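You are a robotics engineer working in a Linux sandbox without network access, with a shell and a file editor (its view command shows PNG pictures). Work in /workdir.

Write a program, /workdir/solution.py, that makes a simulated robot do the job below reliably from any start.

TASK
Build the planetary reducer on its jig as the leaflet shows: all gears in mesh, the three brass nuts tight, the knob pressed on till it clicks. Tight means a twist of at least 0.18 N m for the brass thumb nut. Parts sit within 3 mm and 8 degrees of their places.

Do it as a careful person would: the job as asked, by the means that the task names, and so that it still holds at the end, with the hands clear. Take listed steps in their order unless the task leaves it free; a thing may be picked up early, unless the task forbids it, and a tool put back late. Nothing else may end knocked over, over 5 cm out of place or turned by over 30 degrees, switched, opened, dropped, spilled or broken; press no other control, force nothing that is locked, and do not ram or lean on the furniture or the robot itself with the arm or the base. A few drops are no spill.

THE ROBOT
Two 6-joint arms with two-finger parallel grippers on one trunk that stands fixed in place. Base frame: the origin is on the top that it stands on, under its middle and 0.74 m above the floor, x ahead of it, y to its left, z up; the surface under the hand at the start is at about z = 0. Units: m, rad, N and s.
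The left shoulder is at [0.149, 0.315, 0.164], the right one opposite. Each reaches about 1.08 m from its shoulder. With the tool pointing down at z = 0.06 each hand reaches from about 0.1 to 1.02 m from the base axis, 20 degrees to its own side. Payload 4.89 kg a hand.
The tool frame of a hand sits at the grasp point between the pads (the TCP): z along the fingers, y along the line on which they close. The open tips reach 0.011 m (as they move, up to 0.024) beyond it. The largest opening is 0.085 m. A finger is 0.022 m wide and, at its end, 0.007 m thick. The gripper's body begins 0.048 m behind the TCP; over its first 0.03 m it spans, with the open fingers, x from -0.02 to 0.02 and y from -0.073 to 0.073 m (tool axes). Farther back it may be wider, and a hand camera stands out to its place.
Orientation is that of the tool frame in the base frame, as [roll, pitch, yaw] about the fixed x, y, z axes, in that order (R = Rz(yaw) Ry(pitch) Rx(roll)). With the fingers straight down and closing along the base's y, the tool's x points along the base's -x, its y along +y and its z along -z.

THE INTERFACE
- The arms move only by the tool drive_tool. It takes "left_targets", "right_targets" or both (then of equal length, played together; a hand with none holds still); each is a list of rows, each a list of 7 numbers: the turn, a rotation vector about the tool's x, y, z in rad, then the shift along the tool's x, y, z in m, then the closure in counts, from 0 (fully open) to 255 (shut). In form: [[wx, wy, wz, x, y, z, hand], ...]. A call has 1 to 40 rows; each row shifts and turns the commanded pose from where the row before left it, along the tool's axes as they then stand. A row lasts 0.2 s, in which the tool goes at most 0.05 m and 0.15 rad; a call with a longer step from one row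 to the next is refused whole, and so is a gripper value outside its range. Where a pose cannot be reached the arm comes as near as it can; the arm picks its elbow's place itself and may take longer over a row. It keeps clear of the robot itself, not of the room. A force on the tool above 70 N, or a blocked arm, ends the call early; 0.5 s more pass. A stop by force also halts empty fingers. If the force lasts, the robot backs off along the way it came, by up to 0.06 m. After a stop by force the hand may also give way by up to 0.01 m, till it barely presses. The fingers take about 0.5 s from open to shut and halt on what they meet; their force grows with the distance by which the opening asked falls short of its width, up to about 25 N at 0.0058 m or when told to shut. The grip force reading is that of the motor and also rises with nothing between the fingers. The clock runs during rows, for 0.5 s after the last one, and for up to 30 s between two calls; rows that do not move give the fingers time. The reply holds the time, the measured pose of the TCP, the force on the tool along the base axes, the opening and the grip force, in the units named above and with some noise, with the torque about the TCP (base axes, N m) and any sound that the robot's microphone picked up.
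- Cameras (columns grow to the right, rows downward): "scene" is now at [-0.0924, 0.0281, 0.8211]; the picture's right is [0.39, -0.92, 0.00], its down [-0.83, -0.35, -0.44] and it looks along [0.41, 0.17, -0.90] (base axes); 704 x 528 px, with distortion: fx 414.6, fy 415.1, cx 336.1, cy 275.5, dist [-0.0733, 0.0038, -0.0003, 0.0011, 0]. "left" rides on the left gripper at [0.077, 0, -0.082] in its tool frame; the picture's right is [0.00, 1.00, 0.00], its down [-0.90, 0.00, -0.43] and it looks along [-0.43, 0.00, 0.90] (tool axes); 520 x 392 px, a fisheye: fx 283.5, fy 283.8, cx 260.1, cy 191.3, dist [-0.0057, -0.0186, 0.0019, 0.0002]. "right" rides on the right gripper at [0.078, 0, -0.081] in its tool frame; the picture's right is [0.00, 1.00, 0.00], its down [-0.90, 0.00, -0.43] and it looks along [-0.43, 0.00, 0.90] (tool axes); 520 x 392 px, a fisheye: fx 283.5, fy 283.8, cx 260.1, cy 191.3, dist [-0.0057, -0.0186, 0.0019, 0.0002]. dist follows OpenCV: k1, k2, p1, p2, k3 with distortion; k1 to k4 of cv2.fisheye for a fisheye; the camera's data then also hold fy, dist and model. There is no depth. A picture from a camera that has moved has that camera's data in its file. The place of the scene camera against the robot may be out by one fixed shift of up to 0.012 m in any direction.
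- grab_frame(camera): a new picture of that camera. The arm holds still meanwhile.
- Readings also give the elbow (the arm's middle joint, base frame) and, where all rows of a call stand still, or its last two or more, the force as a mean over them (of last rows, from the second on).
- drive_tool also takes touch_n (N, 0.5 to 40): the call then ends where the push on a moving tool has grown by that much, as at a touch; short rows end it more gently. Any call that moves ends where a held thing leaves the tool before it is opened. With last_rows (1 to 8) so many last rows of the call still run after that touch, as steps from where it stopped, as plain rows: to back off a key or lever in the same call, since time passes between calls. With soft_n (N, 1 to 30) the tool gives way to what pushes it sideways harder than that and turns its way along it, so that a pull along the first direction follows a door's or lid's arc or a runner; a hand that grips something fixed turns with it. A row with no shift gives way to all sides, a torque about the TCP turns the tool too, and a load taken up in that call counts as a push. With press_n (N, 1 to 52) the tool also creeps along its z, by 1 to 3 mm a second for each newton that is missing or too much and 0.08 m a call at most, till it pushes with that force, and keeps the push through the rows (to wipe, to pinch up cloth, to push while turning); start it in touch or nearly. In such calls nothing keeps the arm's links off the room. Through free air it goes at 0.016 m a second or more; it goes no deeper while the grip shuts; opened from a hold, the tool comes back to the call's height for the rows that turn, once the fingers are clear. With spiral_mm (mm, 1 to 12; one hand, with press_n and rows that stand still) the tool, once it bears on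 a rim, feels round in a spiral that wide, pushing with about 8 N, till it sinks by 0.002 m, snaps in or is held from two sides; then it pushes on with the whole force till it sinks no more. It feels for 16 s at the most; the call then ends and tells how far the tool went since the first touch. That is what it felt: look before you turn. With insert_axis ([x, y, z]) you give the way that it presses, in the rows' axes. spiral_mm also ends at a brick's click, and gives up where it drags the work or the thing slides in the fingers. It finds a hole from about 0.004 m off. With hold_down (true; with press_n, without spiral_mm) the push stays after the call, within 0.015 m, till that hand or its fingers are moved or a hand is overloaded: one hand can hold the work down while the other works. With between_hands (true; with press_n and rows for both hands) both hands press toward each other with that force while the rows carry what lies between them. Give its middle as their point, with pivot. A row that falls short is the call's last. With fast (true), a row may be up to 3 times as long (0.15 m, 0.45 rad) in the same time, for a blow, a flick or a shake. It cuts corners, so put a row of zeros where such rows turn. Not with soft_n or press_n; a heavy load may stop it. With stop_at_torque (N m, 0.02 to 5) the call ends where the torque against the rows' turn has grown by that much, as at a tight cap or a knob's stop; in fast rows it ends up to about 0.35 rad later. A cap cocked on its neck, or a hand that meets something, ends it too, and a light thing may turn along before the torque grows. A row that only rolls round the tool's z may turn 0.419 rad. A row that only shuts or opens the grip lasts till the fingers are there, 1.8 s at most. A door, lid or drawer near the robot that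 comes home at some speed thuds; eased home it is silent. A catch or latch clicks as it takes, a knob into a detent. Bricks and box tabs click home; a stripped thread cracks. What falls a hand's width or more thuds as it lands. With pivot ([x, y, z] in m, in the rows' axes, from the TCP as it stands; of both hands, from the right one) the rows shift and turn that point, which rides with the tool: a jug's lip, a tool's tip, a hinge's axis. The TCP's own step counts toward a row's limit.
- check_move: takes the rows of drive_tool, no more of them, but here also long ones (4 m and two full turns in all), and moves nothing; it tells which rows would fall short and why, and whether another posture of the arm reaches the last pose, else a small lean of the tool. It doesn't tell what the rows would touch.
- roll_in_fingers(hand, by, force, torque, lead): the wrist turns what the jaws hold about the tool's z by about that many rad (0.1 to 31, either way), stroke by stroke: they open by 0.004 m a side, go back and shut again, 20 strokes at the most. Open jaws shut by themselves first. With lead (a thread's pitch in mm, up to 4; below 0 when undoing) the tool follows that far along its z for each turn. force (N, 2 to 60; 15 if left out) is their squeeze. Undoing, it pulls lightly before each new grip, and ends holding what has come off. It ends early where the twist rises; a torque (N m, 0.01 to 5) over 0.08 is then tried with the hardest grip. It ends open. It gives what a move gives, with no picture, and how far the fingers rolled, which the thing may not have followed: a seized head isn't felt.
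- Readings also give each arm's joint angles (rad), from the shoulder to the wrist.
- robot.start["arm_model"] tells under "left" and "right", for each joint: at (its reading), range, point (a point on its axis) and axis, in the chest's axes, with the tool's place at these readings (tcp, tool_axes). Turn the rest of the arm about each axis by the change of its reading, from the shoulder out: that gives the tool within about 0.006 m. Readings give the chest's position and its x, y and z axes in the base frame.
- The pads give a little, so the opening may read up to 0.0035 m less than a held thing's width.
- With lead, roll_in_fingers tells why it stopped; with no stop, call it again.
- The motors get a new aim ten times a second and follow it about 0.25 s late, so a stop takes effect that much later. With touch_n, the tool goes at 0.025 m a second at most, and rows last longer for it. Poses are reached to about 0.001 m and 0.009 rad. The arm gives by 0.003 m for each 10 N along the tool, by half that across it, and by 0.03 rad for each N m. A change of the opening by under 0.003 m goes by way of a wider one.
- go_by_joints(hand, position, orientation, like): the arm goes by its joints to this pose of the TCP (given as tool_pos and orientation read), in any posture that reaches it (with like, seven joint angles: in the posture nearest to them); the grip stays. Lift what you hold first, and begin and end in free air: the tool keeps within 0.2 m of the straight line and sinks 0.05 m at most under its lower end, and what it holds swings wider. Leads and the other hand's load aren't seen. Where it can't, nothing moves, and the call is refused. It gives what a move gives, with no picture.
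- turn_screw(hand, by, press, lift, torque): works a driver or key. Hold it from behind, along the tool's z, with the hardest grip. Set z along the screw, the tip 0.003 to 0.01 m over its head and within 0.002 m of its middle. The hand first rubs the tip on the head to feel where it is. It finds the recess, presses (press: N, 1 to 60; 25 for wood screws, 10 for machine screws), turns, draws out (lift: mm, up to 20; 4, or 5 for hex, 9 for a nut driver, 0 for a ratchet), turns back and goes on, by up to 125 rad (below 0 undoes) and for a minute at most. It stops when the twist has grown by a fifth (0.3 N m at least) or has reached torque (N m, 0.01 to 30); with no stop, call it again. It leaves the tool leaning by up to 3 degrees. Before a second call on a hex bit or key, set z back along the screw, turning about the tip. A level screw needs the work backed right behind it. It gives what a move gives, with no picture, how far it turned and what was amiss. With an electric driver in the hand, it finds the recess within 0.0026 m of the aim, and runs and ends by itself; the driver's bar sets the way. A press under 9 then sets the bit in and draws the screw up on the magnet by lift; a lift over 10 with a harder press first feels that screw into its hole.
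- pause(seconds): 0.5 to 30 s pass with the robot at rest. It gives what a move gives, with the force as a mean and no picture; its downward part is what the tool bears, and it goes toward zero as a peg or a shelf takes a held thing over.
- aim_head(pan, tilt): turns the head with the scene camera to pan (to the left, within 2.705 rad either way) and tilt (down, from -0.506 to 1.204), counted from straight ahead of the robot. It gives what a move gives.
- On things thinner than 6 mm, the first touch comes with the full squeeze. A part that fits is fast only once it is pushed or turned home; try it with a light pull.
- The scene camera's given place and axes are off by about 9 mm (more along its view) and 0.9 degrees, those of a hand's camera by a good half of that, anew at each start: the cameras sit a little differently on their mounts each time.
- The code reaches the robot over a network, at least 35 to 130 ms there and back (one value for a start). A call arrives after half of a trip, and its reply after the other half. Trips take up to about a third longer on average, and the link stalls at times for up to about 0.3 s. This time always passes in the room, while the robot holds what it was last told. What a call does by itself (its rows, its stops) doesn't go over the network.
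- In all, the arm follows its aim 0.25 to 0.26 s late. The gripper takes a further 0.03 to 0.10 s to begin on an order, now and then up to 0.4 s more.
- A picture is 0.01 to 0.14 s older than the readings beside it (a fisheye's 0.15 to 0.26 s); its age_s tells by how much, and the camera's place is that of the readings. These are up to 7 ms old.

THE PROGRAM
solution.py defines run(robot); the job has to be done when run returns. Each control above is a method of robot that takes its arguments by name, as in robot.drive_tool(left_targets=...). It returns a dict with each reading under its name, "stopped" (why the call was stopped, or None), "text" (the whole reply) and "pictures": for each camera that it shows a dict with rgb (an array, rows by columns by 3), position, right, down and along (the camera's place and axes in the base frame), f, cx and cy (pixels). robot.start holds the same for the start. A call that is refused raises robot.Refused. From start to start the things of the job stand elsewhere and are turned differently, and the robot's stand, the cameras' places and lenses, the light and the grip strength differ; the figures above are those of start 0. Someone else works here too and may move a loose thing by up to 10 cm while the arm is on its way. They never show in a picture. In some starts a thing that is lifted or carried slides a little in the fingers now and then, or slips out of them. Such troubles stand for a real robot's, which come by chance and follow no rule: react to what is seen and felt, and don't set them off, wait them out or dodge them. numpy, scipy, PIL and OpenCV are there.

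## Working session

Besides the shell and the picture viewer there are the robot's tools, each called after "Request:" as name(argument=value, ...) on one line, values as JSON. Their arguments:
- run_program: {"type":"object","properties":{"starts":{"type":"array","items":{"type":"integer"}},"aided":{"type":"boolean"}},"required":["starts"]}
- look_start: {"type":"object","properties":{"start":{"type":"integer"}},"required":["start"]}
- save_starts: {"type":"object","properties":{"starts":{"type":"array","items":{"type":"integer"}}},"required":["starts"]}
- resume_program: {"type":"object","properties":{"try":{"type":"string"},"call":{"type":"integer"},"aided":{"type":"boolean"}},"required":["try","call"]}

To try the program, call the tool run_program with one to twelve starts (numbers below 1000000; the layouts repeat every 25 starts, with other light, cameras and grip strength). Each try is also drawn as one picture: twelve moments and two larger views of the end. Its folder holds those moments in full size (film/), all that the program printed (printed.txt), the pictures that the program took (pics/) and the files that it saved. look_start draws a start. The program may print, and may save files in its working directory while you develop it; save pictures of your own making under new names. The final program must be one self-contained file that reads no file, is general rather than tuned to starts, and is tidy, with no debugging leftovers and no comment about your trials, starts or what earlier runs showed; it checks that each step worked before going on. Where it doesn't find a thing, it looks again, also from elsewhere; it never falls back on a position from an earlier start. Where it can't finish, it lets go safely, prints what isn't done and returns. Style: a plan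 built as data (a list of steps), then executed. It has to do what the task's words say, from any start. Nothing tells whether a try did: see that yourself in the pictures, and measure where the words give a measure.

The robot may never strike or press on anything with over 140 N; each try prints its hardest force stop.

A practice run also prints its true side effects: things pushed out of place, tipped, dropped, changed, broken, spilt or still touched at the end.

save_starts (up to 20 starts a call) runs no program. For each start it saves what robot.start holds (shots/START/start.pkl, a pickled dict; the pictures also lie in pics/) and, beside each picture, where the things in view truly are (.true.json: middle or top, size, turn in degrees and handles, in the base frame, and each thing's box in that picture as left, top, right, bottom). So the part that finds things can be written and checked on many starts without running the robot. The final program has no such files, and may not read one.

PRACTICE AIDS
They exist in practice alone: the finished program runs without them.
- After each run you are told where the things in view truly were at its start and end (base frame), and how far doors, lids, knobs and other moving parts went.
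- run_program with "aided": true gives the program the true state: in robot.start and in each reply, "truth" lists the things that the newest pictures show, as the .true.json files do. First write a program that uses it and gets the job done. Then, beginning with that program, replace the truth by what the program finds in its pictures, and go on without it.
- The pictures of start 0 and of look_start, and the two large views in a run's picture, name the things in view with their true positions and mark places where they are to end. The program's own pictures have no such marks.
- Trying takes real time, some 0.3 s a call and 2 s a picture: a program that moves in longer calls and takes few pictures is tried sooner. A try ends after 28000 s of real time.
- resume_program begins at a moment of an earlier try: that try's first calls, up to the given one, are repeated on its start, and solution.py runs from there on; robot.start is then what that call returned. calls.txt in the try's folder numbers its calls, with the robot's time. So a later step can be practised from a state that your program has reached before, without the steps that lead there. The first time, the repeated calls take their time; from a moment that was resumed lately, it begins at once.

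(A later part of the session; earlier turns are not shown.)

```bash
cd /workdir; cat dev/src/6_scout.py dev/src/7_handle.py
```

```text
# ---------------------------------------------------------------- finding things

SURVEY = [("left", 0.38, 0.42, 1.57, 0.0), ("left", 0.38, 0.50, 1.57, 0.3), ("left", 0.28, 0.52, 2.2, 0.3),
          ("right", 0.33, -0.33, 1.57, 0.0), ("right", 0.33, -0.13, 1.57, 0.0), ("right", 0.33, 0.07, 1.57, 0.0),
          ("right", 0.33, 0.27, 1.57, 0.0), ("right", 0.24, 0.10, 2.7, 0.1)]
SURVEY_HEIGHT = 0.3
RECOGNISED, LOCATED = 0.62, 0.5  # the support needed in one picture, and in each of three


class Scout:
    """Looks over the bench with both hand cameras."""

    def __init__(self, robot):
        self.left, self.right = Arm(robot, "left"), Arm(robot, "right")
        self.left.other, self.right.other = self.right, self.left
        body = np.vstack([self.left.balls(), self.right.balls()])
        free = (body[:, :2] + body[:, 3:]).max(0) + 0.015
        feet = np.array([[*self.left.chain.base, 0.085], [*self.right.chain.base, 0.085], [0, 0, 0, 0.05]])
        self.bench = Bench(np.maximum(free, self.left.chain.base[:2] + [0.5, 0.2]), feet)
        self.left.bench = self.right.bench = self.bench

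    def look_at(self, target, radius, distance, arms=None, yaw=None, ignore=None, slant=0.0):
        """A picture of the target and the arm that took it, from near yaw if that is given and leaning by slant."""
        sights = target + radius * heading(np.arange(8) * TAU / 8)
        options = []
        for rank, arm in enumerate(arms or (self.right, self.left)):
            rank += 20 * max(0.0, norm(target - arm.chain.base) - 0.87)
            for way in np.arange(16) * TAU / 16:
                turn = abs(wrap(way - (arm.aim.yaw + np.pi if yaw is None else yaw)))
                for lean, extra in ((0.0, 0.0), (0.0, 0.05), (0.3, 0.0), (0.3, 0.06), (0.55, 0.06)):
                    pose = arm.viewpoint(target, way, lean, distance + extra, -0.12)
                    ray = rod_balls(target + 0.02 * UP, pose.apply(CAMERA_IN_TOOL), min(radius, 0.015), 12)
                    hidden = max(0.0, -self.bench.gaps(ray, ignore).min())
                    cost = (0.1 if yaw is None else 1) * turn + 3 * abs(lean - slant) + 10 * extra + 80 * hidden
                    options.append((rank + cost, arm, pose))
        options.sort(key=lambda option: option[0])
        for arm, pose in islice(((arm, pose) for _, arm, pose in options if arm.can_see(pose, sights)), 6):
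            view = arm.look_from(pose)
            if view:
                return arm, view
        raise Blocked(f"no camera can be brought over {np.round(target[:2], 2)}")

    def survey(self):
        """Maps the bench from above, finds the jig and calibrates both cameras on it."""
        shots = []
        for aside in (0.0, 0.04, -0.04):
            shots += self.sweep(aside)
            jigs = sorted((part for part in self.bench.parts if part.kind == "jig"), key=lambda part: -part.merit)
            self.bench.parts = [part for part in self.bench.parts if part not in jigs]
            for jig in jigs[:3]:
                if self.bench.jig is None:
                    shots += self.calibrate(self.right, jig.pose.p, np.array([0.0, 1.6, 3.1, -1.6]) + 10 * aside)
            if self.bench.jig is not None:
                break
        else:
            raise Missing("the jig was not found")
        for turn in (0.0, 0.5, -0.5):
            views = self.calibrate(self.left, self.bench.jig.p, np.array([-1.6, 0.0, 1.6]) + turn)
            if views:
                break
        shots += views
        self.bench.forget()
        for arm, view in shots:
            view.set_mount(arm.mount)
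            self.bench.take_in(view)
        self.bench.mapped = True

    def calibrate(self, arm, place, yaws):
        """Takes pictures of the jig and calibrates on them; returns them with the arm, or nothing if it fails."""
        try:
            views = [self.look_at(place + 0.03 * UP + aside * heading(yaw + TAU / 4), 0.05, 0.23, [arm], yaw)[1]
                     for yaw, aside in zip(yaws, (0.05, -0.06, -0.05, 0.06))]
            self.fit_mount(arm, place, views)
        except Trouble as trouble:
            print(f"{arm.name} camera: {trouble}")
            arm.mount = np.zeros(6)
            return []
        return [(arm, view) for view in views]

    def fit_mount(self, arm, place, views):
        """Finds how the camera sits on its mount from pictures of the jig, and the jig too at first."""
        shape, known = SHAPES["jig"], self.bench.jig
        turns = [known.yaw] if known else Plan(views[0]).squareness(place) + np.arange(4) * TAU / 4
        loose = np.array([0.004, 0.004, 0.005, 0.01, 0.01, 0.03])

        def rough_fit(view, turn):
            starts = [Pose.level(*place[:2], z, turn) for z in (-0.014, -0.007, 0, 0.007, 0.014)]
            return likeliest(fit([view], shape, search(view, shape, spins(shape, start, 0.02), 0.02), loose, spans=(4, 3, 2))
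                             for start in starts)

        turn = likeliest(rough_fit(view, turn) for view in views[:2] for turn in turns).pose.yaw
        fits = [rough_fit(view, turn) for view in views]
        marks = np.vstack([0.09 * heading(THIRDS + 1), STUD_RADIUS * heading(THIRDS) + STUD_TOP * UP])
        seen = [view.project(f.pose.apply(marks)) for view, f in zip(views, fits)]

        def jig_pose(values):
            return Pose.level(values[6], values[7], 0, values[8])

        def misses(values):
            for view in views:
                view.set_mount(values[:6])
            gaps = [(view.project(jig_pose(values).apply(marks)) - pixels).ravel() for view, pixels in zip(views, seen)]
            return np.concatenate(gaps + [values[:6] / 0.01])

        values = least_squares(misses, [0] * 6 + [*place[:2], fits[0].pose.yaw], loss="soft_l1", x_scale=0.01).x
        arm.mount = values[:6].copy()
        result = fit(views, shape, jig_pose(values), ON_BENCH, mount=arm.mount)
        note("calib", arm.name, np.round(arm.mount * 1000, 1), np.round(result.pose.p, 4), round(result.pose.yaw, 4), round(result.support, 2), np.round([f.support for f in fits], 2))  # DEV
        if result.support < 0.45:
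            raise Trouble("the pictures do not bear out the jig's outline")
        arm.agree_with(views)
        note("bias", arm.bias * 1000)  # DEV
        self.bench.jig = known or result.pose

    def examine(self, part, view):
        """Fits the part's outline in a close picture; a part that is not there leaves the list."""
        screens, span = self.bench.built(), 0.004 if part.known else 0.015
        lying = part.known and not part.stands
        if lying:
            fits = {part.kind: refit(view, part.kind, [part.pose], 0.002, TOPPLED, screens)}
        else:
            fits = {kind: recognise(view, kind, part.middle, span, screens) for kind in part.may_be}
        kind = max(fits, key=lambda kind: fits[kind].support)
        found = fits[kind].support > (LOCATED - 0.1 if lying else RECOGNISED)
        note("examine", part.kind, round(part.merit, 2), part.pose.p, {k: round(float(f.support), 2) for k, f in fits.items()}, *([fits[kind].pose.p, np.degrees([fits[kind].pose.yaw, fits[kind].pose.tilt])] if found else []))  # DEV
        self.bench.parts.remove(part)
        self.bench.take_in(view)
        if found:
            part.kind, part.pose, part.merit, part.known = kind, fits[kind].pose, 1.0, True
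            self.bench.confirm(part)
        return found

    def search_out(self, kind, place, span, top):
        """Looks from three sides for a part that lies anyhow, with its middle within span of a place and below top."""
        target, first = place * [1, 1, 0] + top / 3 * UP, self.right.aim.yaw + np.pi
        self.bench.parts = [part for part in self.bench.parts if norm((part.middle - place)[:2]) > 0.02]
        views = [self.look_at(target, span, 0.15 + span / 2, yaw=first + turn, ignore=self.bench.jig, slant=0.3)[1]
                 for turn in THIRDS]
        things = self.bench.built() + [(SHAPES[part.kind], part.pose) for part in self.bench.sure_parts()
                                       if norm(part.middle - place) < span + 0.05]
        corner = place * [1, 1, 0] - [span, span, 0]
        found = locate(views, kind, corner, corner + [2 * span, 2 * span, top], things)
        note("located", kind, np.round(corner + [span, span, 0], 4).tolist(), span, top, found.support, *([found.pose.p, found.pose.R[:, 2]] if found.pose else []))  # DEV
        if found.support < LOCATED:
            return None
        part = Part(kind, found.pose, known=True)
        self.bench.confirm(part)
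        return part

    def find(self, kind):
        """A loose part of this kind, as just seen from close by.  Looks from elsewhere till one turns up."""
        def doubt(part):
            unsure = max(0.0, SURE - part.merit)
            return tries(part) + 3 * unsure + 0.3 * (part.kind != kind) + 0.3 * norm(part.pose.p - self.bench.jig.p)

        def tries(part):
            return sum(norm(part.middle - place) < 0.02 for place in looked)

        looked, self.bench.sought = [], kind
        for sweep in range(3):
            for _ in range(7):
                parts = [part for part in self.bench.parts if kind in part.may_be and tries(part) < 2
                         and part.merit > 0.5 - 0.08 * sweep and self.bench.tall_gap(part.pose.p) > -0.01
                         and (part.pose.p[:2] < self.bench.walls - 0.01).all()]
                if not parts:
                    break
                part = min(parts, key=doubt)
                again = tries(part)
                looked.append(part.middle)
                try:
                    if again:
                        part = self.search_out(kind, part.middle, 0.012 + SHAPES[kind].radius / 2, 0.05)
                    else:
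                        _, view = self.look_at(part.middle, SHAPES[kind].radius, 0.17, ignore=part)
                        if not self.examine(part, view) and part.merit > SURE:
                            self.look_round(part.middle)
                    if part in self.bench.parts and part.known and part.kind == kind:
                        return part
                except Blocked:
                    continue
            if sweep < 2:
                self.sweep(0.04 * sweep)
        raise Missing(f"no {kind} was found")

    def look_round(self, place):
        """Takes in the bench round a place from higher up."""
        self.bench.take_in(self.look_at(place * [1, 1, 0], 0.05, 0.3)[1])

    def sweep(self, aside=0.0):
        """Pictures of the bench from above, each with the arm that took it."""
        shots = []
        for name, x, y, yaw, lean in SURVEY:
            arm = getattr(self, name)
            pose = Pose(np.array([x - aside, y + aside, SURVEY_HEIGHT]), pointing_down(yaw, lean))
            view = arm.can_see(pose) and arm.look_from(pose)
            if view:
                self.bench.take_in(view)
                shots.append((arm, view))
        return shots


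# ---------------------------------------------------------------- taking parts up

@dataclass
class Grip:
    """How a kind is held: between the heights tip and top, where it has this width.

    clear is the opening to come with, base the height of what the fingertips must keep off.
    The fingers' middle is radius from the part's axis, at one of the spots round it,
    with the tool turned from there by one of the yaws (both in degrees).
    """
    tip: float
    top: float
    width: float
    clear: float
    radius: float = 0.0
    spots: tuple = (0,)
    yaws: tuple = tuple(range(0, 120, 15))
    base: float = 0.0

    def poses(self, lean=0.0):
        """Tool poses in the part's frame; lean turns the tool about the line on which it closes."""
        tip, back = max(self.tip, self.base + 0.0008 + 0.011 * abs(np.sin(lean))), tip_reach(self.width)
        if tip > self.top - 0.003 or abs(lean) > 0.9:
            tip, back = (self.tip + self.top) / 2, back - 0.003
        return [backed(Pose(self.radius * heading(spot) + tip * UP, pointing_down(spot + yaw, lean)), back)
                for third in THIRDS for spot in np.radians(self.spots) + third for yaw in np.radians(self.yaws)]


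GRIPS = {
    "housing": Grip(0.007, 0.017, 0.0087, 0.019, 0.0397, (40, 60, 80), (-90, 90)),
    "ring": Grip(0.009, 0.019, 0.0109, 0.021, 0.0386, (45, 55, 65, 75), (-90, 90)),
    "cover": Grip(0.0008, 0.008, 0.0188, 0.030, 0.056, (0,), (0, 180)),
    "bearing": Grip(0.0065, 0.013, 0.032, 0.042),
    "output carrier": Grip(0.0222, 0.0272, 0.0584, 0.068),
    "middle carrier": Grip(0.014, 0.019, 0.0584, 0.068),
    "planet": Grip(0.007, 0.012, 0.026, 0.036, yaws=(15, 45, 75, 105)),
    "sun": Grip(0.0145, 0.023, 0.010, 0.020),
    "nut": Grip(0.007, 0.0153, 0.0256, 0.036),
    "knob": Grip(0.004, 0.0155, 0.0298, 0.040),
}
# A carrier can also be moved by one of its pins, and the sun gear by its teeth.
SPARE_GRIPS = {kind: Grip(top + 0.001, top + 0.0098, 0.0078, 0.018, PIN_RADIUS, (0,), (-30, 0, 30, 150, 180, 210), top)
               for kind, top in (("output carrier", 0.0272), ("middle carrier", 0.019))}
SPARE_GRIPS["sun"] = Grip(0.004, 0.012, 0.026, 0.036)
Hold = namedtuple("Hold", "merit grip pose")
HOVER, LIFT = 0.045, 0.03
LEANS = [0.0] + [side * lean for lean in (0.25, 0.5, 0.8, 1.1, 1.4, 1.8, 2.3) for side in (1, -1)]
IN_FINGERS = np.array([0.001, 0.001, 0.0002, 0.004, 0.004, 0.05])
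SLID = np.array([0.0005, 0.0005, 0.001, 0.01, 0.01, 0.03])
ASKEW = np.array([0.004, 0.004, 0.004, 0.08, 0.08, 0.2])


def filled(shape, pose):
    """Balls that fill a shape at this pose."""
    cells = np.unique(np.round(shape.rims[:, :3] / 0.008), axis=0) * 0.008
    return np.column_stack([pose.apply(cells), np.full(len(cells), 0.005)])


def backed(tool, by):
    """The tool pose drawn back along its fingers."""
    return tool.shifted(-by * tool.R[:, 2])


def roominess(room):
    return min(room.around, 0.008) + 0.1 * min(room.own, 0.04)


def nearest_alike(pose, period, other):
    """The pose turned about its own axis, by whole periods or freely, to be nearest to the other."""
    turn = (pose.inverse() @ other).yaw
    return pose @ Pose.level(0, 0, 0, period * np.round(turn / period) if period else turn)


class Handler(Scout):
    """Takes parts up and sets them down.

    held is the pose of the part in the frame of the holder's tool.  astray is where a part left the
    fingers that is not yet accounted for.  failed lists the grasps tried since the last good one.
    """

    def __init__(self, robot):
        super().__init__(robot)
        self.kind = self.grip = self.held = self.holder = self.astray = None
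        self.failed = []

    def holds(self, arm, part, grip, lean=0.0):
        """The holds by which the arm can take the part, the best first."""
        found = []
        for pose in grip.poses(lean):
            grasp, hand = part.pose @ pose, hand_at(pose, grip.width + 0.003)
            if abs(grasp.R[2, 1]) > 0.4 or grasp.R[2, 2] > -0.6 or headroom(hand_at(grasp, grip.width)) < 0:
                continue
            if lean and (SHAPES[part.kind].gaps(hand[:, :3]) < hand[:, 3] - 0.0005).any():
                continue
            room = arm.room_for([backed(grasp, HOVER), grasp, grasp.shifted(LIFT * UP)], grip.clear, part, -0.002)
            if room:
                turn = abs(wrap(grasp.yaw - arm.aim.yaw))
                failures = sum(norm(tried.p - grasp.p) < 0.01 and np.abs(tried.R - grasp.R).max() < 0.2
                               for tried in self.failed)
                merit = roominess(room) - 0.0005 * turn - 0.008 * abs(grasp.R[2, 1]) - 0.003 * failures
                found.append(Hold(merit, grip, pose))
        return sorted(found, key=lambda hold: -hold.merit)

    def best_seat(self, arm, kind, held, seats):
        """Of seats that are alike to the part, the one with most room for the hand, as (merit, seat)."""
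        found = [(-1, None)]
        for seat in seats:
            goal = seat @ held.inverse()
            poses = [goal.shifted((STUD_TOP + 0.03 - seat.p[2]) * UP), goal]
            room = arm.room_for(poses, GRIPS[kind].clear, self.bench.jig)
            if room:
                roll = abs(arm.chain.inverse(poses)[0, 5])
                found.append((roominess(room) - 0.0005 * roll, seat))
        return max(found, key=lambda option: option[0])

    def pick(self, arm, part, hold):
        """Takes the part by this hold, after a last look, and lifts it."""
        _, grip, hold = hold
        grasp = part.pose @ hold
        self.failed.append(grasp)
        arm.set_opening(grip.clear)
        arm.go(backed(grasp, HOVER), [grasp], part)
        if not self.examine(part, arm.look()):
            raise Trouble(f"the {part.kind} has been moved")
        seen = nearest_alike(part.pose, SHAPES[part.kind].period, grasp @ hold.inverse())
        grasp = seen @ hold
        if not arm.room_for([grasp], grip.clear, part, -0.002):
            raise Trouble(f"the fingers have no room round the {part.kind}")
        over = SHAPES[part.kind].height - grip.tip + 0.002
        if arm.settle(backed(grasp, over), within=0.0015) and arm.settle(grasp, touch=4, within=0.0008):
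            arm.set_opening(0)
        note("grip", part.kind, arm.width, (arm.at.inverse() @ seen).p * 1000, hold.inverse().p * 1000)  # DEV
        if arm.opening or abs(arm.width - grip.width + 0.0005) > 0.003:
            arm.set_opening(grip.clear)
            arm.settle(backed(grasp, HOVER), within=0.003)
            part.known = False
            raise Trouble(f"the fingers missed the {part.kind}")
        self.kind, self.grip, self.held, self.holder = part.kind, grip, arm.at.inverse() @ seen, arm
        self.held.p[1] = hold.inverse().p[1]
        arm.cargo = filled(SHAPES[part.kind], self.held)
        self.bench.take_away(part)
        self.failed, self.astray = [], None
        self.draw_out(arm)
        arm.rest()
        return self.measure(arm)

    def measure(self, arm):
        """Looks how the part lies in the fingers; tells whether it is held well enough to be put in."""
        self.check_grip(arm)
        shape, view = SHAPES[self.kind], arm.look()
        expected = arm.at @ self.held
        found = fit([view], shape, expected, IN_FINGERS)
        slid = likeliest(fit([view], shape, expected.shifted(-drop * UP), SLID) for drop in np.arange(-0.004, 0.013, 0.002))
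        if slid.support > found.support + 0.15:
            found = slid
        known = found.support > 0.6
        if not known:
            starts = [spins(shape, expected.shifted(-drop * UP), min(shape.period / 2, 0.2)) for drop in (0, 0.004, 0.008)]
            found = likeliest([found] + [fit([view], shape, search(view, shape, start, 0.008), ASKEW) for start in starts])
            known = found.support > 0.6 and shape.radius > 0.025
        d = arm.at.inverse() @ found.pose; note("in hand", found.support, slid.support, known, (d.p - self.held.p) * 1000, np.degrees(Rotation.from_matrix(d.R @ self.held.R.T).as_rotvec()))  # DEV
        if known:
            self.held = arm.at.inverse() @ found.pose
            arm.cargo = filled(shape, self.held)
        tips = self.held.inverse().apply(tip_reach(arm.width) * UP)
        return known and tips[2] < self.grip.top - 0.0025

    def let_go(self, arm):
        arm.set_opening(self.grip.clear)
        arm.cargo, self.held, self.holder = arm.cargo[:0], None, None

    def laid_down(self):
        """The pose of the held part on the bench: upright, or as nearly as the hand can lean."""
        fingers = self.held.R[2]
        slant, toward = np.arccos(np.clip(-fingers[2], -1, 1)), np.arctan2(fingers[1], fingers[0])
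        for most in (1.15, 0.85, 0.55, 0.25):
            pose = resting(SHAPES[self.kind], np.zeros(3), tipped(max(0.0, slant - most), toward))
            if headroom(hand_at(pose @ self.held.inverse(), self.grip.width)) > -0.001:
                break
        return pose

    def free_spots(self, arm):
        """Yields poses on the bare bench, well within the right arm's reach, at which the arm can set its part down."""
        points = np.column_stack([GRID[::8, ::8].reshape(-1, 3), np.zeros(GRID[::8, ::8, 0].size)])
        free = np.minimum(self.bench.gaps(points), ball_gaps(points, self.bench.feet) - 0.04) - SHAPES[self.kind].radius
        reach = norm(points[:, :2] - self.right.chain.base[:2])
        cost = 0.1 * norm(points[:, :3] - arm.at.p) - np.minimum(free, 0.04)
        usable = np.flatnonzero((free > 0.008) & (reach > 0.35) & (reach < 0.8) & (points[:, 0] > 0.12))
        lying = self.laid_down()
        yaw = arm.at.yaw - (lying @ self.held.inverse()).yaw
        for point in points[sorted(usable, key=lambda index: cost[index])[:120]]:
            for turn in sorted(np.arange(-6, 6) * TAU / 12, key=abs):
                spot = Pose.level(*point[:2], 0, yaw + turn) @ lying
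                poses = [(spot @ self.held.inverse()).shifted(rise * UP) for rise in (2 * HOVER, 0.003)]
                poses.append(backed(poses[1], HOVER))
                if arm.room_for(poses, self.grip.clear, self.bench.jig, least=0.006):
                    yield spot
                    break

    def set_down(self, arm):
        """Stands the held part on a free spot."""
        for spot in islice(self.free_spots(arm), 0, 20, 5):
            goal = spot @ self.held.inverse()
            try:
                arm.go(goal.shifted(HOVER * UP), [goal.shifted(0.003 * UP)], self.bench.jig)
                break
            except Blocked:
                continue
        else:
            raise Trouble(f"there is no free spot for the {self.kind}")
        self.measure(arm)
        lying = resting(SHAPES[self.kind], Part(self.kind, spot).middle, goal.R @ self.held.R)
        goal = lying @ self.held.inverse()
        if arm.settle(goal.shifted(0.005 * UP), touch=4, within=0.0015):
            arm.move(goal.shifted(-0.008 * UP), step=0.001, touch_n=2.5, **STEADY)
        self.let_go(arm)
        arm.move(backed(arm.aim, HOVER), step=0.008, **STEADY)
        self.astray = None
        self.bench.note(Part(self.kind, Pose.level(*spot.p[:2], 0)))
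        self.bench.update()

    def empty_hands(self):
        """After a trouble: sets down what the hands hold, and notes where they lost or left a part."""
        for arm in (self.left, self.right):
            if arm is self.holder:
                try:
                    self.draw_out(arm)
                    self.set_down(arm)
                except (Slipped, Stuck):
                    self.astray = (arm.at @ self.held).p
                    self.let_go(arm)
            elif arm.opening == 0:
                arm.set_opening(arm.width + 0.01)

    def retrieve(self, kind):
        """Looks for the part that went astray, and takes it off the jig if it lies there."""
        bench = self.bench
        bench.sought, bench.parts = kind, [part for part in bench.parts if bench.jig_gap(part.middle) > 0]
        before = bench.sure_parts()
        self.look_round(self.astray)
        turned_up = [part for part in bench.sure_parts()
                     if kind in part.may_be and all(norm(part.middle - other.middle) > 0.02 for other in before)]
        note("astray", self.astray, len(turned_up))  # DEV
        found = None
        if not turned_up and bench.jig_gap(self.astray) < 0.1:
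            found = self.search_out(kind, bench.jig.p, 0.06 + SHAPES[kind].radius, STUD_TOP + 0.025)
        if not turned_up and not found and bench.jig_gap(self.astray) > -0.03:
            found = self.search_out(kind, self.astray, 0.07, 0.06)
        if found and bench.jig_gap(found.middle) < SHAPES[kind].radius:
            self.relay(found)
        self.astray = None

    def check_grip(self, arm):
        if arm.width < self.grip.width - 0.005:
            raise Slipped(f"the {self.kind} is no longer in the fingers")

    def draw_out(self, arm):
        """Lifts the held part straight up; over the jig, clear of the studs and stopping if it catches."""
        self.check_grip(arm)
        shape, part = SHAPES[self.kind], arm.at @ self.held
        bottom = part.p[2] + shape.underside(part.R)
        if self.bench.jig_gap(Part(self.kind, part).middle) > shape.radius:
            if bottom < LIFT / 2:
                arm.rise(LIFT)
            return
        rise = max(STUD_TOP, self.bench.stack_top) + 0.015 - bottom
        if rise > 0 and arm.rise(rise, touch_n=14):
            raise Stuck(f"the {self.kind} is caught on the jig")

    def relay(self, part):
        """Moves a part that lies far off or awkwardly to a free spot, with whichever arm and lean can take it."""
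        options = []
        for lean in LEANS:
            for rank, grip in enumerate(grips[part.kind] for grips in (GRIPS, SPARE_GRIPS) if part.kind in grips):
                options += [(hold.merit - 0.006 * abs(lean) - 0.003 * rank, arm, hold)
                            for arm in (self.right, self.left) for hold in self.holds(arm, part, grip, lean)[:1]]
            if any(merit > 0.004 for merit, _, _ in options):
                break
        if not options:
            raise Trouble(f"neither hand can take the {part.kind}")
        merit, arm, hold = max(options, key=lambda option: option[0])
        note("relay", arm.name, merit, 180 - np.degrees(hold.pose.tilt), hold.grip.width)  # DEV
        self.pick(arm, part, hold)
        self.set_down(arm)
```

```bash
cd /workdir; cat dev/src/8_build.py; cat dev/harness.py dev/t_sab.py dev/t_nut.py dev/t_run.py dev/build.sh
```

```text
# ---------------------------------------------------------------- building

@dataclass
class Step:
    """One part of the leaflet: where it goes and how.

    on names what places it round the jig's axis; number counts the stud or pin.
    seat is the height of its underside when home, entry that at which it first meets the stack.
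    The fingers push it to within short of home; finish names what is done then.
    """
    kind: str
    on: str
    seat: float
    entry: float
    number: int = 0
    push: float = 3.0
    finish: str = "release"
    short: float = 0.0012


PLAN = [
    Step("housing", "studs", 0.014, STUD_TOP),
    Step("bearing", "axis", 0.018, 0.0245, push=8),
    Step("output carrier", "axis", 0.0098, 0.0315, push=8),
    Step("ring", "studs", 0.031, STUD_TOP),
    *[Step("planet", "pin", 0.0372, 0.050, number, 6, "push_home", 0.0075) for number in range(3)],
    Step("middle carrier", "planets", 0.0372, 0.0492, push=6),
    Step("ring", "studs", 0.050, STUD_TOP),
    *[Step("planet", "pin", 0.0562, 0.069, number, 6, "push_home", 0.0075) for number in range(3)],
    Step("sun", "planets", 0.0562, 0.0682, push=6),
    Step("cover", "studs", 0.069, 0.0895, push=2),
    *[Step("nut", "stud", 0.077, STUD_TOP, number, 4, "screw_down", 0.0088) for number in range(3)],
    Step("knob", "axis", 0.0792, 0.0895, push=6, finish="click_on", short=0.006),
]
NUT_TORQUE, NUT_PITCH = 0.27, 1.0  # N m, half as much again as counts as tight; mm
SEATED = 0.0018
ON_STACK = np.array([0.001, 0.001, 0.0002, 0.004, 0.004, 0.1])
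CENTRED = ("housing", "bearing", "output carrier", "middle carrier", "sun")


def offsets(twists):
    """Small (x, y, twist) offsets from a seat, in notches and degrees, the nearest first."""
    trials = [(x, y, twist) for x in range(-2, 3) for y in range(-2, 3) for twist in twists]
    return sorted(trials, key=lambda trial: np.hypot(np.hypot(*trial[:2]), trial[2] / 12))[1:]


NUDGES, TWISTS = offsets([0])[:12], offsets([0, 4, -4, 8, -8, 12, -12, 16])[:32]


class Builder(Handler):
    """Carries out the steps."""

    def carrier_turn(self):
        """How far the topmost carrier's pins are turned from the studs."""
        pose = [pose for kind, pose in self.bench.stack if "carrier" in kind][-1]
        return wrap(pose.yaw - self.bench.jig.yaw, TAU / 3)

    def seats(self, step):
        """All poses in which the part is home."""
        middle, yaw = self.bench.jig.p, self.bench.jig.yaw
        if step.on == "stud":
            middle = middle + STUD_RADIUS * heading(yaw + THIRDS[step.number])
        elif step.on != "studs":
            middle = np.mean([pose.p for kind, pose in self.bench.stack if kind in CENTRED][-3:], axis=0)
        if step.on == "pin":
            middle = middle + PIN_RADIUS * heading(yaw + THIRDS[step.number] + self.carrier_turn())
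            yaw += TOOTH / 2 - 2 * self.carrier_turn()
        elif step.on == "planets":
            planets = [pose for _, pose in self.bench.stack[-3:]]
            middle = np.mean([middle] + [planet.p for planet in planets], axis=0)
            teeth = [2 * np.arctan2(*(planet.p - middle)[1::-1]) - planet.yaw + TOOTH / 2 - yaw for planet in planets]
            yaw += np.angle(np.exp(1j * np.array(teeth) * TAU / TOOTH).sum()) * TOOTH / TAU
        period = SHAPES[step.kind].period or TAU / 12
        return [Pose.level(*middle[:2], step.seat, yaw + turn) for turn in np.arange(0, TAU - 0.01, period)]

    def fetch(self, step):
        """Takes a part for this step into the right hand, by a hold that suits its seat."""
        for _ in range(5):
            part, best_merit, best = self.find(step.kind), 0.0, None
            for hold in self.holds(self.right, part, GRIPS[step.kind]) if part.pose.tilt < 0.1 else []:
                if hold.merit > best_merit + 0.0005:
                    merit = min(hold.merit, self.best_seat(self.right, step.kind, hold.pose.inverse(), self.seats(step))[0])
                    if merit > best_merit:
                        best_merit, best = merit, hold
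            note("hold merit", best_merit)  # DEV
            if best:
                if self.pick(self.right, part, best):
                    return
                self.set_down(self.right)
            else:
                self.relay(part)
        raise Trouble(f"no hold on the {step.kind} suits its seat")

    def present(self, step):
        """Brings the part over its seat and measures it there; returns the seat."""
        arm = self.right
        _, seat = self.best_seat(arm, step.kind, self.held, self.seats(step))
        if not seat:
            raise Trouble(f"the hand has no room at the seat of the {step.kind}")
        over = seat.at_height(max(STUD_TOP, self.bench.stack_top) + 0.02)
        arm.go(over @ self.held.inverse(), [seat @ self.held.inverse()], self.bench.jig)
        if not self.measure(arm):
            raise Trouble(f"the {step.kind} has slid in the fingers")
        return seat

    def height(self):
        """Of the held part's underside."""
        return (self.right.at @ self.held).p[2]

    def sink(self, force, floor):
        """Lets the part sink under a light push till it stops or its underside is down to the floor."""
        self.right.press(force, floor + self.right.at.p[2] - self.height())
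        note("pressed", self.height() * 1000, self.right.force)  # DEV

    def feel_for(self, seat, trials, force):
        """Tries small (x, y, twist) offsets from the seat under a light push; returns the one that lets the part on."""
        arm, top = self.right, self.height()
        for x, y, twist in trials:
            trial = seat.shifted([x * NOTCH, y * NOTCH, 0]).spun(np.radians(twist))
            goal = trial.at_height(self.height()) @ self.held.inverse()
            goal.p[:] = arm.aim.p + np.round((goal.p - arm.aim.p) / NOTCH) * NOTCH * [1, 1, 0]
            arm.play(line(arm.aim, goal, turn=0.06) + [goal] * 2, press_n=force)
            note("felt", x, y, twist, self.height() * 1000, arm.force, arm.torque)  # DEV
            if self.height() < top - 0.001:
                return trial
        return None

    def insert(self, step, seat):
        """Lowers the part till it is as far in as the fingers can take it; returns its seat as felt, or None."""
        arm = self.right
        arm.settle(seat.at_height(step.entry + 0.002) @ self.held.inverse(), self.held.p)
        note("aimed", ((arm.at @ self.held).p - seat.p) * 1000, np.degrees(wrap((arm.at @ self.held).yaw - seat.yaw)))  # DEV
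        for _ in range(4):
            self.sink(min(step.push, 3), step.seat - 0.003)
            if self.height() > step.seat + step.short and step.push > 3:
                self.sink(step.push, step.seat - 0.003)
            self.check_grip(arm)
            if self.height() > step.seat + step.short:
                self.measure(arm)
            if self.height() < step.seat - 0.002:
                return None
            if self.height() < step.seat + step.short:
                note("in", ((arm.at @ self.held).p - seat.p) * 1000, np.degrees(wrap((arm.at @ self.held).yaw - seat.yaw)))  # DEV
                return seat
            seat = self.feel_for(seat, TWISTS if step.on in ("pin", "planets") else NUDGES, min(step.push, 4))
            if not seat:
                break
        return None

    def put_in(self, step):
        """Fetches a part and puts it in, measuring it anew if it does not go; returns its seat."""
        if step.on == "planets":
            self.review_planets(step)
        self.fetch(step)
        self.right.clicked = False
        for _ in range(2):
            seat = self.insert(step, self.present(step))
            if seat:
                return seat
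            self.draw_out(self.right)
        raise Trouble(f"the {step.kind} does not go in")

    def look_at_seat(self, step, yaw=None):
        target = self.seats(step)[0].at_height(step.entry).p
        return self.look_at(target, SHAPES[step.kind].radius, 0.17, [self.right], yaw, self.bench.jig)[1]

    def review_planets(self, step):
        """Looks how the three planets stand now, for putting one in may have turned the others."""
        stack, view = self.bench.stack, self.look_at_seat(step)
        for index in (-3, -2, -1):
            kind, pose = stack[index]
            screens = [thing for thing in self.bench.built() if thing[1] is not pose]
            found = refit(view, kind, spins(SHAPES[kind], pose), 0.003, ON_STACK, screens)
            note("planet", found.support, (found.pose.p - pose.p) * 1000, np.degrees(wrap(found.pose.yaw - pose.yaw, TOOTH)))  # DEV
            if found.support > RECOGNISED:
                stack[index] = kind, Pose.level(*found.pose.p[:2], pose.p[2], found.pose.yaw)
        note("sun seat", (self.seats(step)[0].p - self.bench.jig.p) * 1000, np.degrees([self.seats(step)[0].yaw - self.bench.jig.yaw, wrap(4 * self.carrier_turn(), TOOTH)]))  # DEV

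    def fallen_in(self, step):
        """The seat of a part that has dropped into its place, or toward it; None if it is not there."""
        shape, seat, view = SHAPES[step.kind], self.seats(step)[0], self.look_at_seat(step)
        fits = [self.fit_on_stack(view, step.kind, seat.at_height(z)) for z in np.arange(step.seat, step.entry + 0.003, 0.003)]
        note("fallen in", np.array([f.support for f in fits]))  # DEV
        found = likeliest(fits)
        if found.support < RECOGNISED:
            return None
        hold = Pose((shape.height + tip_reach(0)) * UP + self.probe(step), pointing_down(TAU / 6 + TAU / 4))
        _, seat = self.best_seat(self.right, step.kind, hold.inverse(), self.seats(step))
        if not seat:
            return None
        self.right.set_opening(0)
        self.right.go(seat.at_height(max(STUD_TOP, found.pose.p[2]) + 0.01) @ hold, ignore=self.bench.jig)
        return seat if self.feel_top(step, seat, 3, found.pose.p[2] - step.seat) > -0.003 else None

    def probe(self, step):
        """Where on the part, in its frame, the fingertips press: between two ears, or in the middle."""
        return 0.039 * heading(TAU / 6) * (step.on == "studs")

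    def feel_top(self, step, seat, force, above):
        """Presses the shut fingertips on a part that stands about so far above its seat; returns how far it does."""
        arm, probe = self.right, self.probe(step)
        home = step.seat + SHAPES[step.kind].top_near(probe) + tip_reach(0)
        place = seat.apply(probe) + (step.on == "pin") * (self.bench.jig.p - seat.p) / 8
        if arm.opening:
            arm.rise(home + above + 0.005 - arm.at.p[2])
            arm.set_opening(0)
        arm.settle(Pose(place, arm.aim.R).at_height(home + above + 0.002), within=0.001)
        arm.press(force, home - 0.004)
        above = arm.at.p[2] - home
        note("top", above * 1000, arm.force)  # DEV
        arm.rise(0.002 + GIVE * force)
        return above

    def release(self, step, seat):
        if self.holder:
            self.let_go(self.right)
        else:
            self.push_home(step, seat)

    def loosen_hold(self, step):
        """Lets go of the part, if it is held; returns how far above its seat it may stand."""
        if not self.holder:
            return step.short
        above = self.height() - step.seat
        self.let_go(self.right)
        return above

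    def push_home(self, step, seat):
        """Lets the part slide on and presses it with the fingertips, as they cannot follow a planet into its ring."""
        above = self.loosen_hold(step)
        for force in (5, 10, 20):
            above = self.feel_top(step, seat, force, above)
            if above < 0.001:
                break
        if abs(above) > SEATED:
            raise Trouble(f"the {step.kind} stands {1000 * above:.1f} mm from its seat")

    def roll(self, by, **options):
        """Turns the nut between the fingers; tells whether the twist rose to the torque asked for."""
        arm = self.right
        arm.read(arm.robot.roll_in_fingers(hand=arm.name, by=by, lead=float(np.sign(by)) * NUT_PITCH, **options))
        arm.aim, arm.opening = arm.at, arm.width
        note("rolled", arm.at.p[2] * 1000)  # DEV
        return "rose to the torque" in arm.said

    def screw_down(self, step, seat):
        """Runs the nut down till it takes the torque, and feels whether it is then on the cover."""
        arm, grip = self.right, GRIPS[step.kind]
        home = Pose(seat.p + (grip.tip + tip_reach(grip.width)) * UP, arm.aim.R)
        above, tight = step.short, False
        for _ in range(4):
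            if not self.holder:
                above = self.feel_top(step, seat, 3, above)
                if tight and abs(above) < SEATED:
                    return
                if above < -SEATED:
                    break
                arm.set_opening(grip.clear)
                arm.settle(Pose(home.p + above * UP, arm.aim.R))
            arm.cargo, self.held, self.holder = arm.cargo[:0], None, None
            if tight:
                self.roll(-3.0)
            for _ in range(5):
                tight = self.roll(31.0, torque=NUT_TORQUE)
                if tight or arm.at.p[2] < home.p[2] - 0.002:
                    break
            above = step.short
        raise Trouble("the nut does not screw down tight")

    def click_on(self, step, seat):
        """Presses ever harder till the click is heard, and feels whether the knob is then all the way down."""
        arm = self.right
        if self.holder:
            self.sink(10, step.seat - 0.003)
        above = self.loosen_hold(step)
        for force in (5, 20, 40):
            above = self.feel_top(step, seat, force, above)
            if arm.clicked and abs(above) < SEATED:
                return
        raise Trouble("the knob does not click home")

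    def fit_on_stack(self, view, kind, pose):
        try:
            return fit([view], SHAPES[kind], pose, ON_STACK, self.bench.built())
        except Trouble:
            return Fit(pose, 0.0)

    def check(self, step, seat):
        """Looks at the part just put in and adds it to the stack."""
        arm = self.right
        arm.rise(max(0.135, step.seat + 0.075) - arm.at.p[2])
        arm.set_opening(GRIPS[step.kind].clear)
        result = self.fit_on_stack(arm.look(), step.kind, seat)
        if result.support < RECOGNISED:
            note("weak check", result.support)  # DEV
            result = likeliest([result, self.fit_on_stack(self.look_at_seat(step, arm.aim.yaw), step.kind, seat)])
        if result.support < RECOGNISED - 0.1:
            raise Trouble(f"the {step.kind} is not seen in its place")
        note("check", result.support, (result.pose.p - seat.p) * 1000, np.degrees([result.pose.tilt, wrap(result.pose.yaw - seat.yaw)]))  # DEV
        pose = Pose.level(*result.pose.p[:2], step.seat, result.pose.yaw)
        if step.kind == "planet":
            index = max(index for index, (kind, _) in enumerate(self.bench.stack) if "carrier" in kind)
            turn = -wrap(pose.yaw - self.bench.jig.yaw - TOOTH / 2 + 2 * self.carrier_turn(), TOOTH) / 2
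            self.bench.stack[index] = self.bench.stack[index][0], self.bench.stack[index][1].spun(turn)
            note("carrier turn", np.degrees(self.carrier_turn()))  # DEV
        self.bench.stack.append((step.kind, pose))

    def take_up(self, step, may_press):
        """After a trouble: returns the seat if the part is out of the hand and in its place; else clears it away."""
        self.empty_hands()
        if self.astray is None:
            return None
        seat = may_press and self.bench.jig_gap(self.astray) < 0.03 and self.fallen_in(step)
        if not seat:
            self.retrieve(step.kind)
        return seat

    def carry_out(self, step):
        """Does one step, and after a trouble takes it up again from what is then seen."""
        presses = 0
        for attempt in range(12):
            try:
                seat = attempt and self.take_up(step, may_press=presses < 2)
                presses = presses + 1 if seat else 0
                seat = seat or self.put_in(step)
                self.astray = seat.p
                getattr(self, step.finish)(step, seat)
                self.check(step, seat)
                self.astray = None
                return
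            except Missing:
                raise
            except Trouble as trouble:
                print(f"{step.kind}: {trouble}")
                note("TROUBLE", trouble)  # DEV
        raise Trouble(f"the {step.kind} could not be put in")

    def stand_clear(self):
        """Sets down what is held and takes the hands away from the work."""
        try:
            self.empty_hands()
        except Trouble:
            if self.holder:
                self.holder.move(self.holder.aim.at_height(0), step=0.004, touch_n=3, **STEADY)
                self.let_go(self.holder)
        for arm in (self.right, self.left):
            try:
                arm.park()
            except Blocked:
                arm.rise(0.05)


def run(robot):
    robot = begin(robot)  # DEV
    builder, to_do = Builder(robot), list(PLAN)
    if STATE: builder, k = restore(); to_do = PLAN[k:]; builder.survey = lambda: None  # DEV
    try:
        builder.survey()
        builder.__dict__.pop("survey", None)  # DEV
        while to_do:
            checkpoint((builder, len(PLAN) - len(to_do)), len(PLAN) - len(to_do)); note("STEP", len(PLAN) - len(to_do), to_do[0].kind)  # DEV
            builder.carry_out(to_do[0])
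            to_do.pop(0)
        print("The reducer is built.")
        dev_end(builder)  # DEV
    except (Trouble, robot.Refused) as trouble:
        note("GAVE UP", trouble)  # DEV
        print(f"Stopped: {trouble}.  Not done: {', '.join(step.kind for step in to_do)}.")
    try:
        builder.stand_clear()
    except Trouble as trouble:
        print(f"The hands could not be taken clear: {trouble}.")


# ======== DEV HARNESS
import pickle, io, zlib, base64, time, traceback
STATE, T0, LIMIT = None, time.time(), 7500
class Logged:
    def __init__(s, robot, n0=0):
        s._r, s.start, s.Refused, s.n, s.log, s.t = robot, robot.start, robot.Refused, n0, open('log.txt', 'w'), 0
    def __getattr__(s, name):
        f = getattr(s._r, name)
        def call(**kw):
            if time.time() - T0 > LIMIT: raise SystemExit('dev time limit')
            r = f(**kw); s.n += 1; s.t = r.get('time', s.t)
            o = {k: (len(v) if 'targets' in k else v) for k, v in kw.items()}
            h = 'left' if 'left_targets' in kw or kw.get('hand') == 'left' or kw.get('camera') == 'left' else 'right'
            if name == 'grab_frame':
                s.log.write(f'{s.n} pic {h}\n'); return r
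            extra = [l for l in r['text'].split('\n') if not l.startswith(('left_', 'right_', 'time', 'chest', 'head')) and 'joints allow' not in l]
            extra = [l.split('; the commanded')[0].replace('the force on the tool changed by as much as was asked', 'touch').replace(' (right hand)', '') for l in extra]
            s.log.write(f"{s.n} t{r.get('time')} {name if name != 'drive_tool' else ''} {o} p{np.round(np.array(r[h+'_tool_pos'])*1000,1).tolist()} o{np.round(np.degrees(r[h+'_orientation']),1).tolist()} F{r.get(h+'_mean force', r[h+'_wrist_force'])} T{r[h+'_wrist_torque']} w{r[h+'_grip_width']} {' / '.join(extra)}\n".replace('_targets', '').replace("'", '').replace(', ', ' ')); s.log.flush()
            return r
        return call
def note(*a):
    ROBOT.log.write('   # ' + ' '.join(np.array2string(np.asarray(x, float), precision=4 if np.abs(x).max() < 0.9 and np.size(x) > 1 else 2, suppress_small=True) if isinstance(x, (float, np.floating, np.ndarray)) else str(x) for x in a) + '\n'); ROBOT.log.flush()
def checkpoint(obj, tag):
    class P(pickle.Pickler):
        def persistent_id(s, o):
            if o is ROBOT: return 'ROBOT'
            if isinstance(o, type) and globals().get(o.__name__) is o and o.__module__ == Pose.__module__: return o.__name__
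            if isinstance(o, Shape): return 'shape:' + next(k for k in SHAPES if SHAPES[k] is o)
            if isinstance(o, View) or (isinstance(o, np.ndarray) and o.size > 100000 and o.dtype != bool): return 'None'
    obj[0].bench.tall_mask = obj[0].bench.tall < 0
    b = io.BytesIO(); P(b).dump((ROBOT.n, obj))
    open(f'state_{tag}.b64', 'w').write(str(ROBOT.n) + '\n' + base64.b64encode(zlib.compress(b.getvalue())).decode())
    note('checkpoint', tag, 'real', int(time.time() - T0), 'cpu', int(time.process_time()))
def restore():
    class U(pickle.Unpickler):
        def persistent_load(s, k): return None if k == 'None' else SHAPES[k[6:]] if k.startswith('shape:') else globals()[k]
    ROBOT.n, obj = U(io.BytesIO(zlib.decompress(base64.b64decode(STATE)))).load()
    b = obj[0].bench; b.tall = b.signed_distance(b.tall_mask); b.update()
    for a in (obj[0].left, obj[0].right): a.clicked = False
    return obj
def begin(robot):
    global ROBOT
    ROBOT = Logged(robot)
    return ROBOT
def dev_end(B): pass

LIMIT = 3000
_present, _rng, _done = Builder.present, None, set()
def present(self, step):
    global _rng
    k = [i for i, s in enumerate(PLAN) if s is step][0]
    if _rng is None: _rng = np.random.default_rng(int(self.bench.jig.p[0] * 1e6) + int(time.time()))
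    if k not in _done and _rng.random() < 0.55:
        _done.add(k); arm = self.right; small = SHAPES[step.kind].radius < 0.02
        for _ in range(20):
            r = _rng.uniform(0.0, 0.10); a = _rng.uniform(0, TAU); lean = _rng.uniform(-1, 1) * (0.9 if small else 0.35)
            _, seat = self.best_seat(arm, step.kind, self.held, self.seats(step))
            over = seat.at_height(0.108 + 0.04 * abs(lean)); over.p[:2] = self.bench.jig.p[:2] + r * heading(a)[:2]
            goal = over @ self.held.inverse(); goal = Pose(goal.p, goal.R @ turned([0, lean, 0]))
            if arm.room_for([goal], least=0.012):
                arm.go(goal); note('SABOTAGE', k, step.kind, r * 1000, np.degrees(lean), (arm.at @ self.held).p)
                arm.set_opening(self.grip.clear + 0.01); arm.rest(2); arm.width = 0.0
                raise Slipped('test drop')
    _done.add(k)
    return _present(self, step)
Builder.present = present
PLAN[:] = PLAN[:9]
def dev_end(B):
    a=B.right
    for step in PLAN[14:17]:
        grip=GRIPS['nut']; held=grip.poses()[0].inverse(); _,seat=B.best_seat(a,'nut',held,B.seats(step)); goal=seat@held.inverse()
        a.set_opening(grip.clear); a.go(goal.shifted(0.03*UP),[goal],B.bench.jig); a.settle(goal); a.set_opening(0); a.rest(3); y0=a.at.yaw; t0=a.torque[2]
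        for k in range(5):
            a.play([a.aim.spun(-0.009)]*3,**STEADY); note('twist',step.number,np.degrees(wrap(a.at.yaw-y0)),a.torque[2]-t0)
            if abs(a.torque[2]-t0)>0.2: break
        a.set_opening(grip.clear); a.rise(0.03)
    step=PLAN[17]; grip=GRIPS['knob']; held=grip.poses()[0].inverse(); _,seat=B.best_seat(a,'knob',held,B.seats(step)); goal=seat@held.inverse()
    if int(B.bench.jig.p[0]*1000)%2==0:
        a.set_opening(grip.clear); a.go(goal.shifted(0.03*UP),[goal],B.bench.jig); a.settle(goal); a.set_opening(0); a.rest(3)
        t=a.move(a.aim.shifted(0.004*UP),step=0.0005,touch_n=3); note('pull',t,(a.at.p[2]-goal.p[2])*1000,a.force)
        a.set_opening(grip.clear); a.rise(0.03)

#!/bin/bash
# build.sh [tail.py [state file]]
cd /workdir/dev
if [ -z "$1" ]; then cat src/*.py | grep -v '# DEV$' > ../solution.py; else
cat src/*.py harness.py "$1" > ../solution.py
if [ -n "$2" ]; then echo "STATE = '$(tail -1 ../runs/$2)'" >> ../solution.py; echo "resume at call $(head -1 ../runs/$2)"; fi; fi
python3 -m py_compile ../solution.py && wc -l ../solution.py; rm -rf ../__pycache__
```

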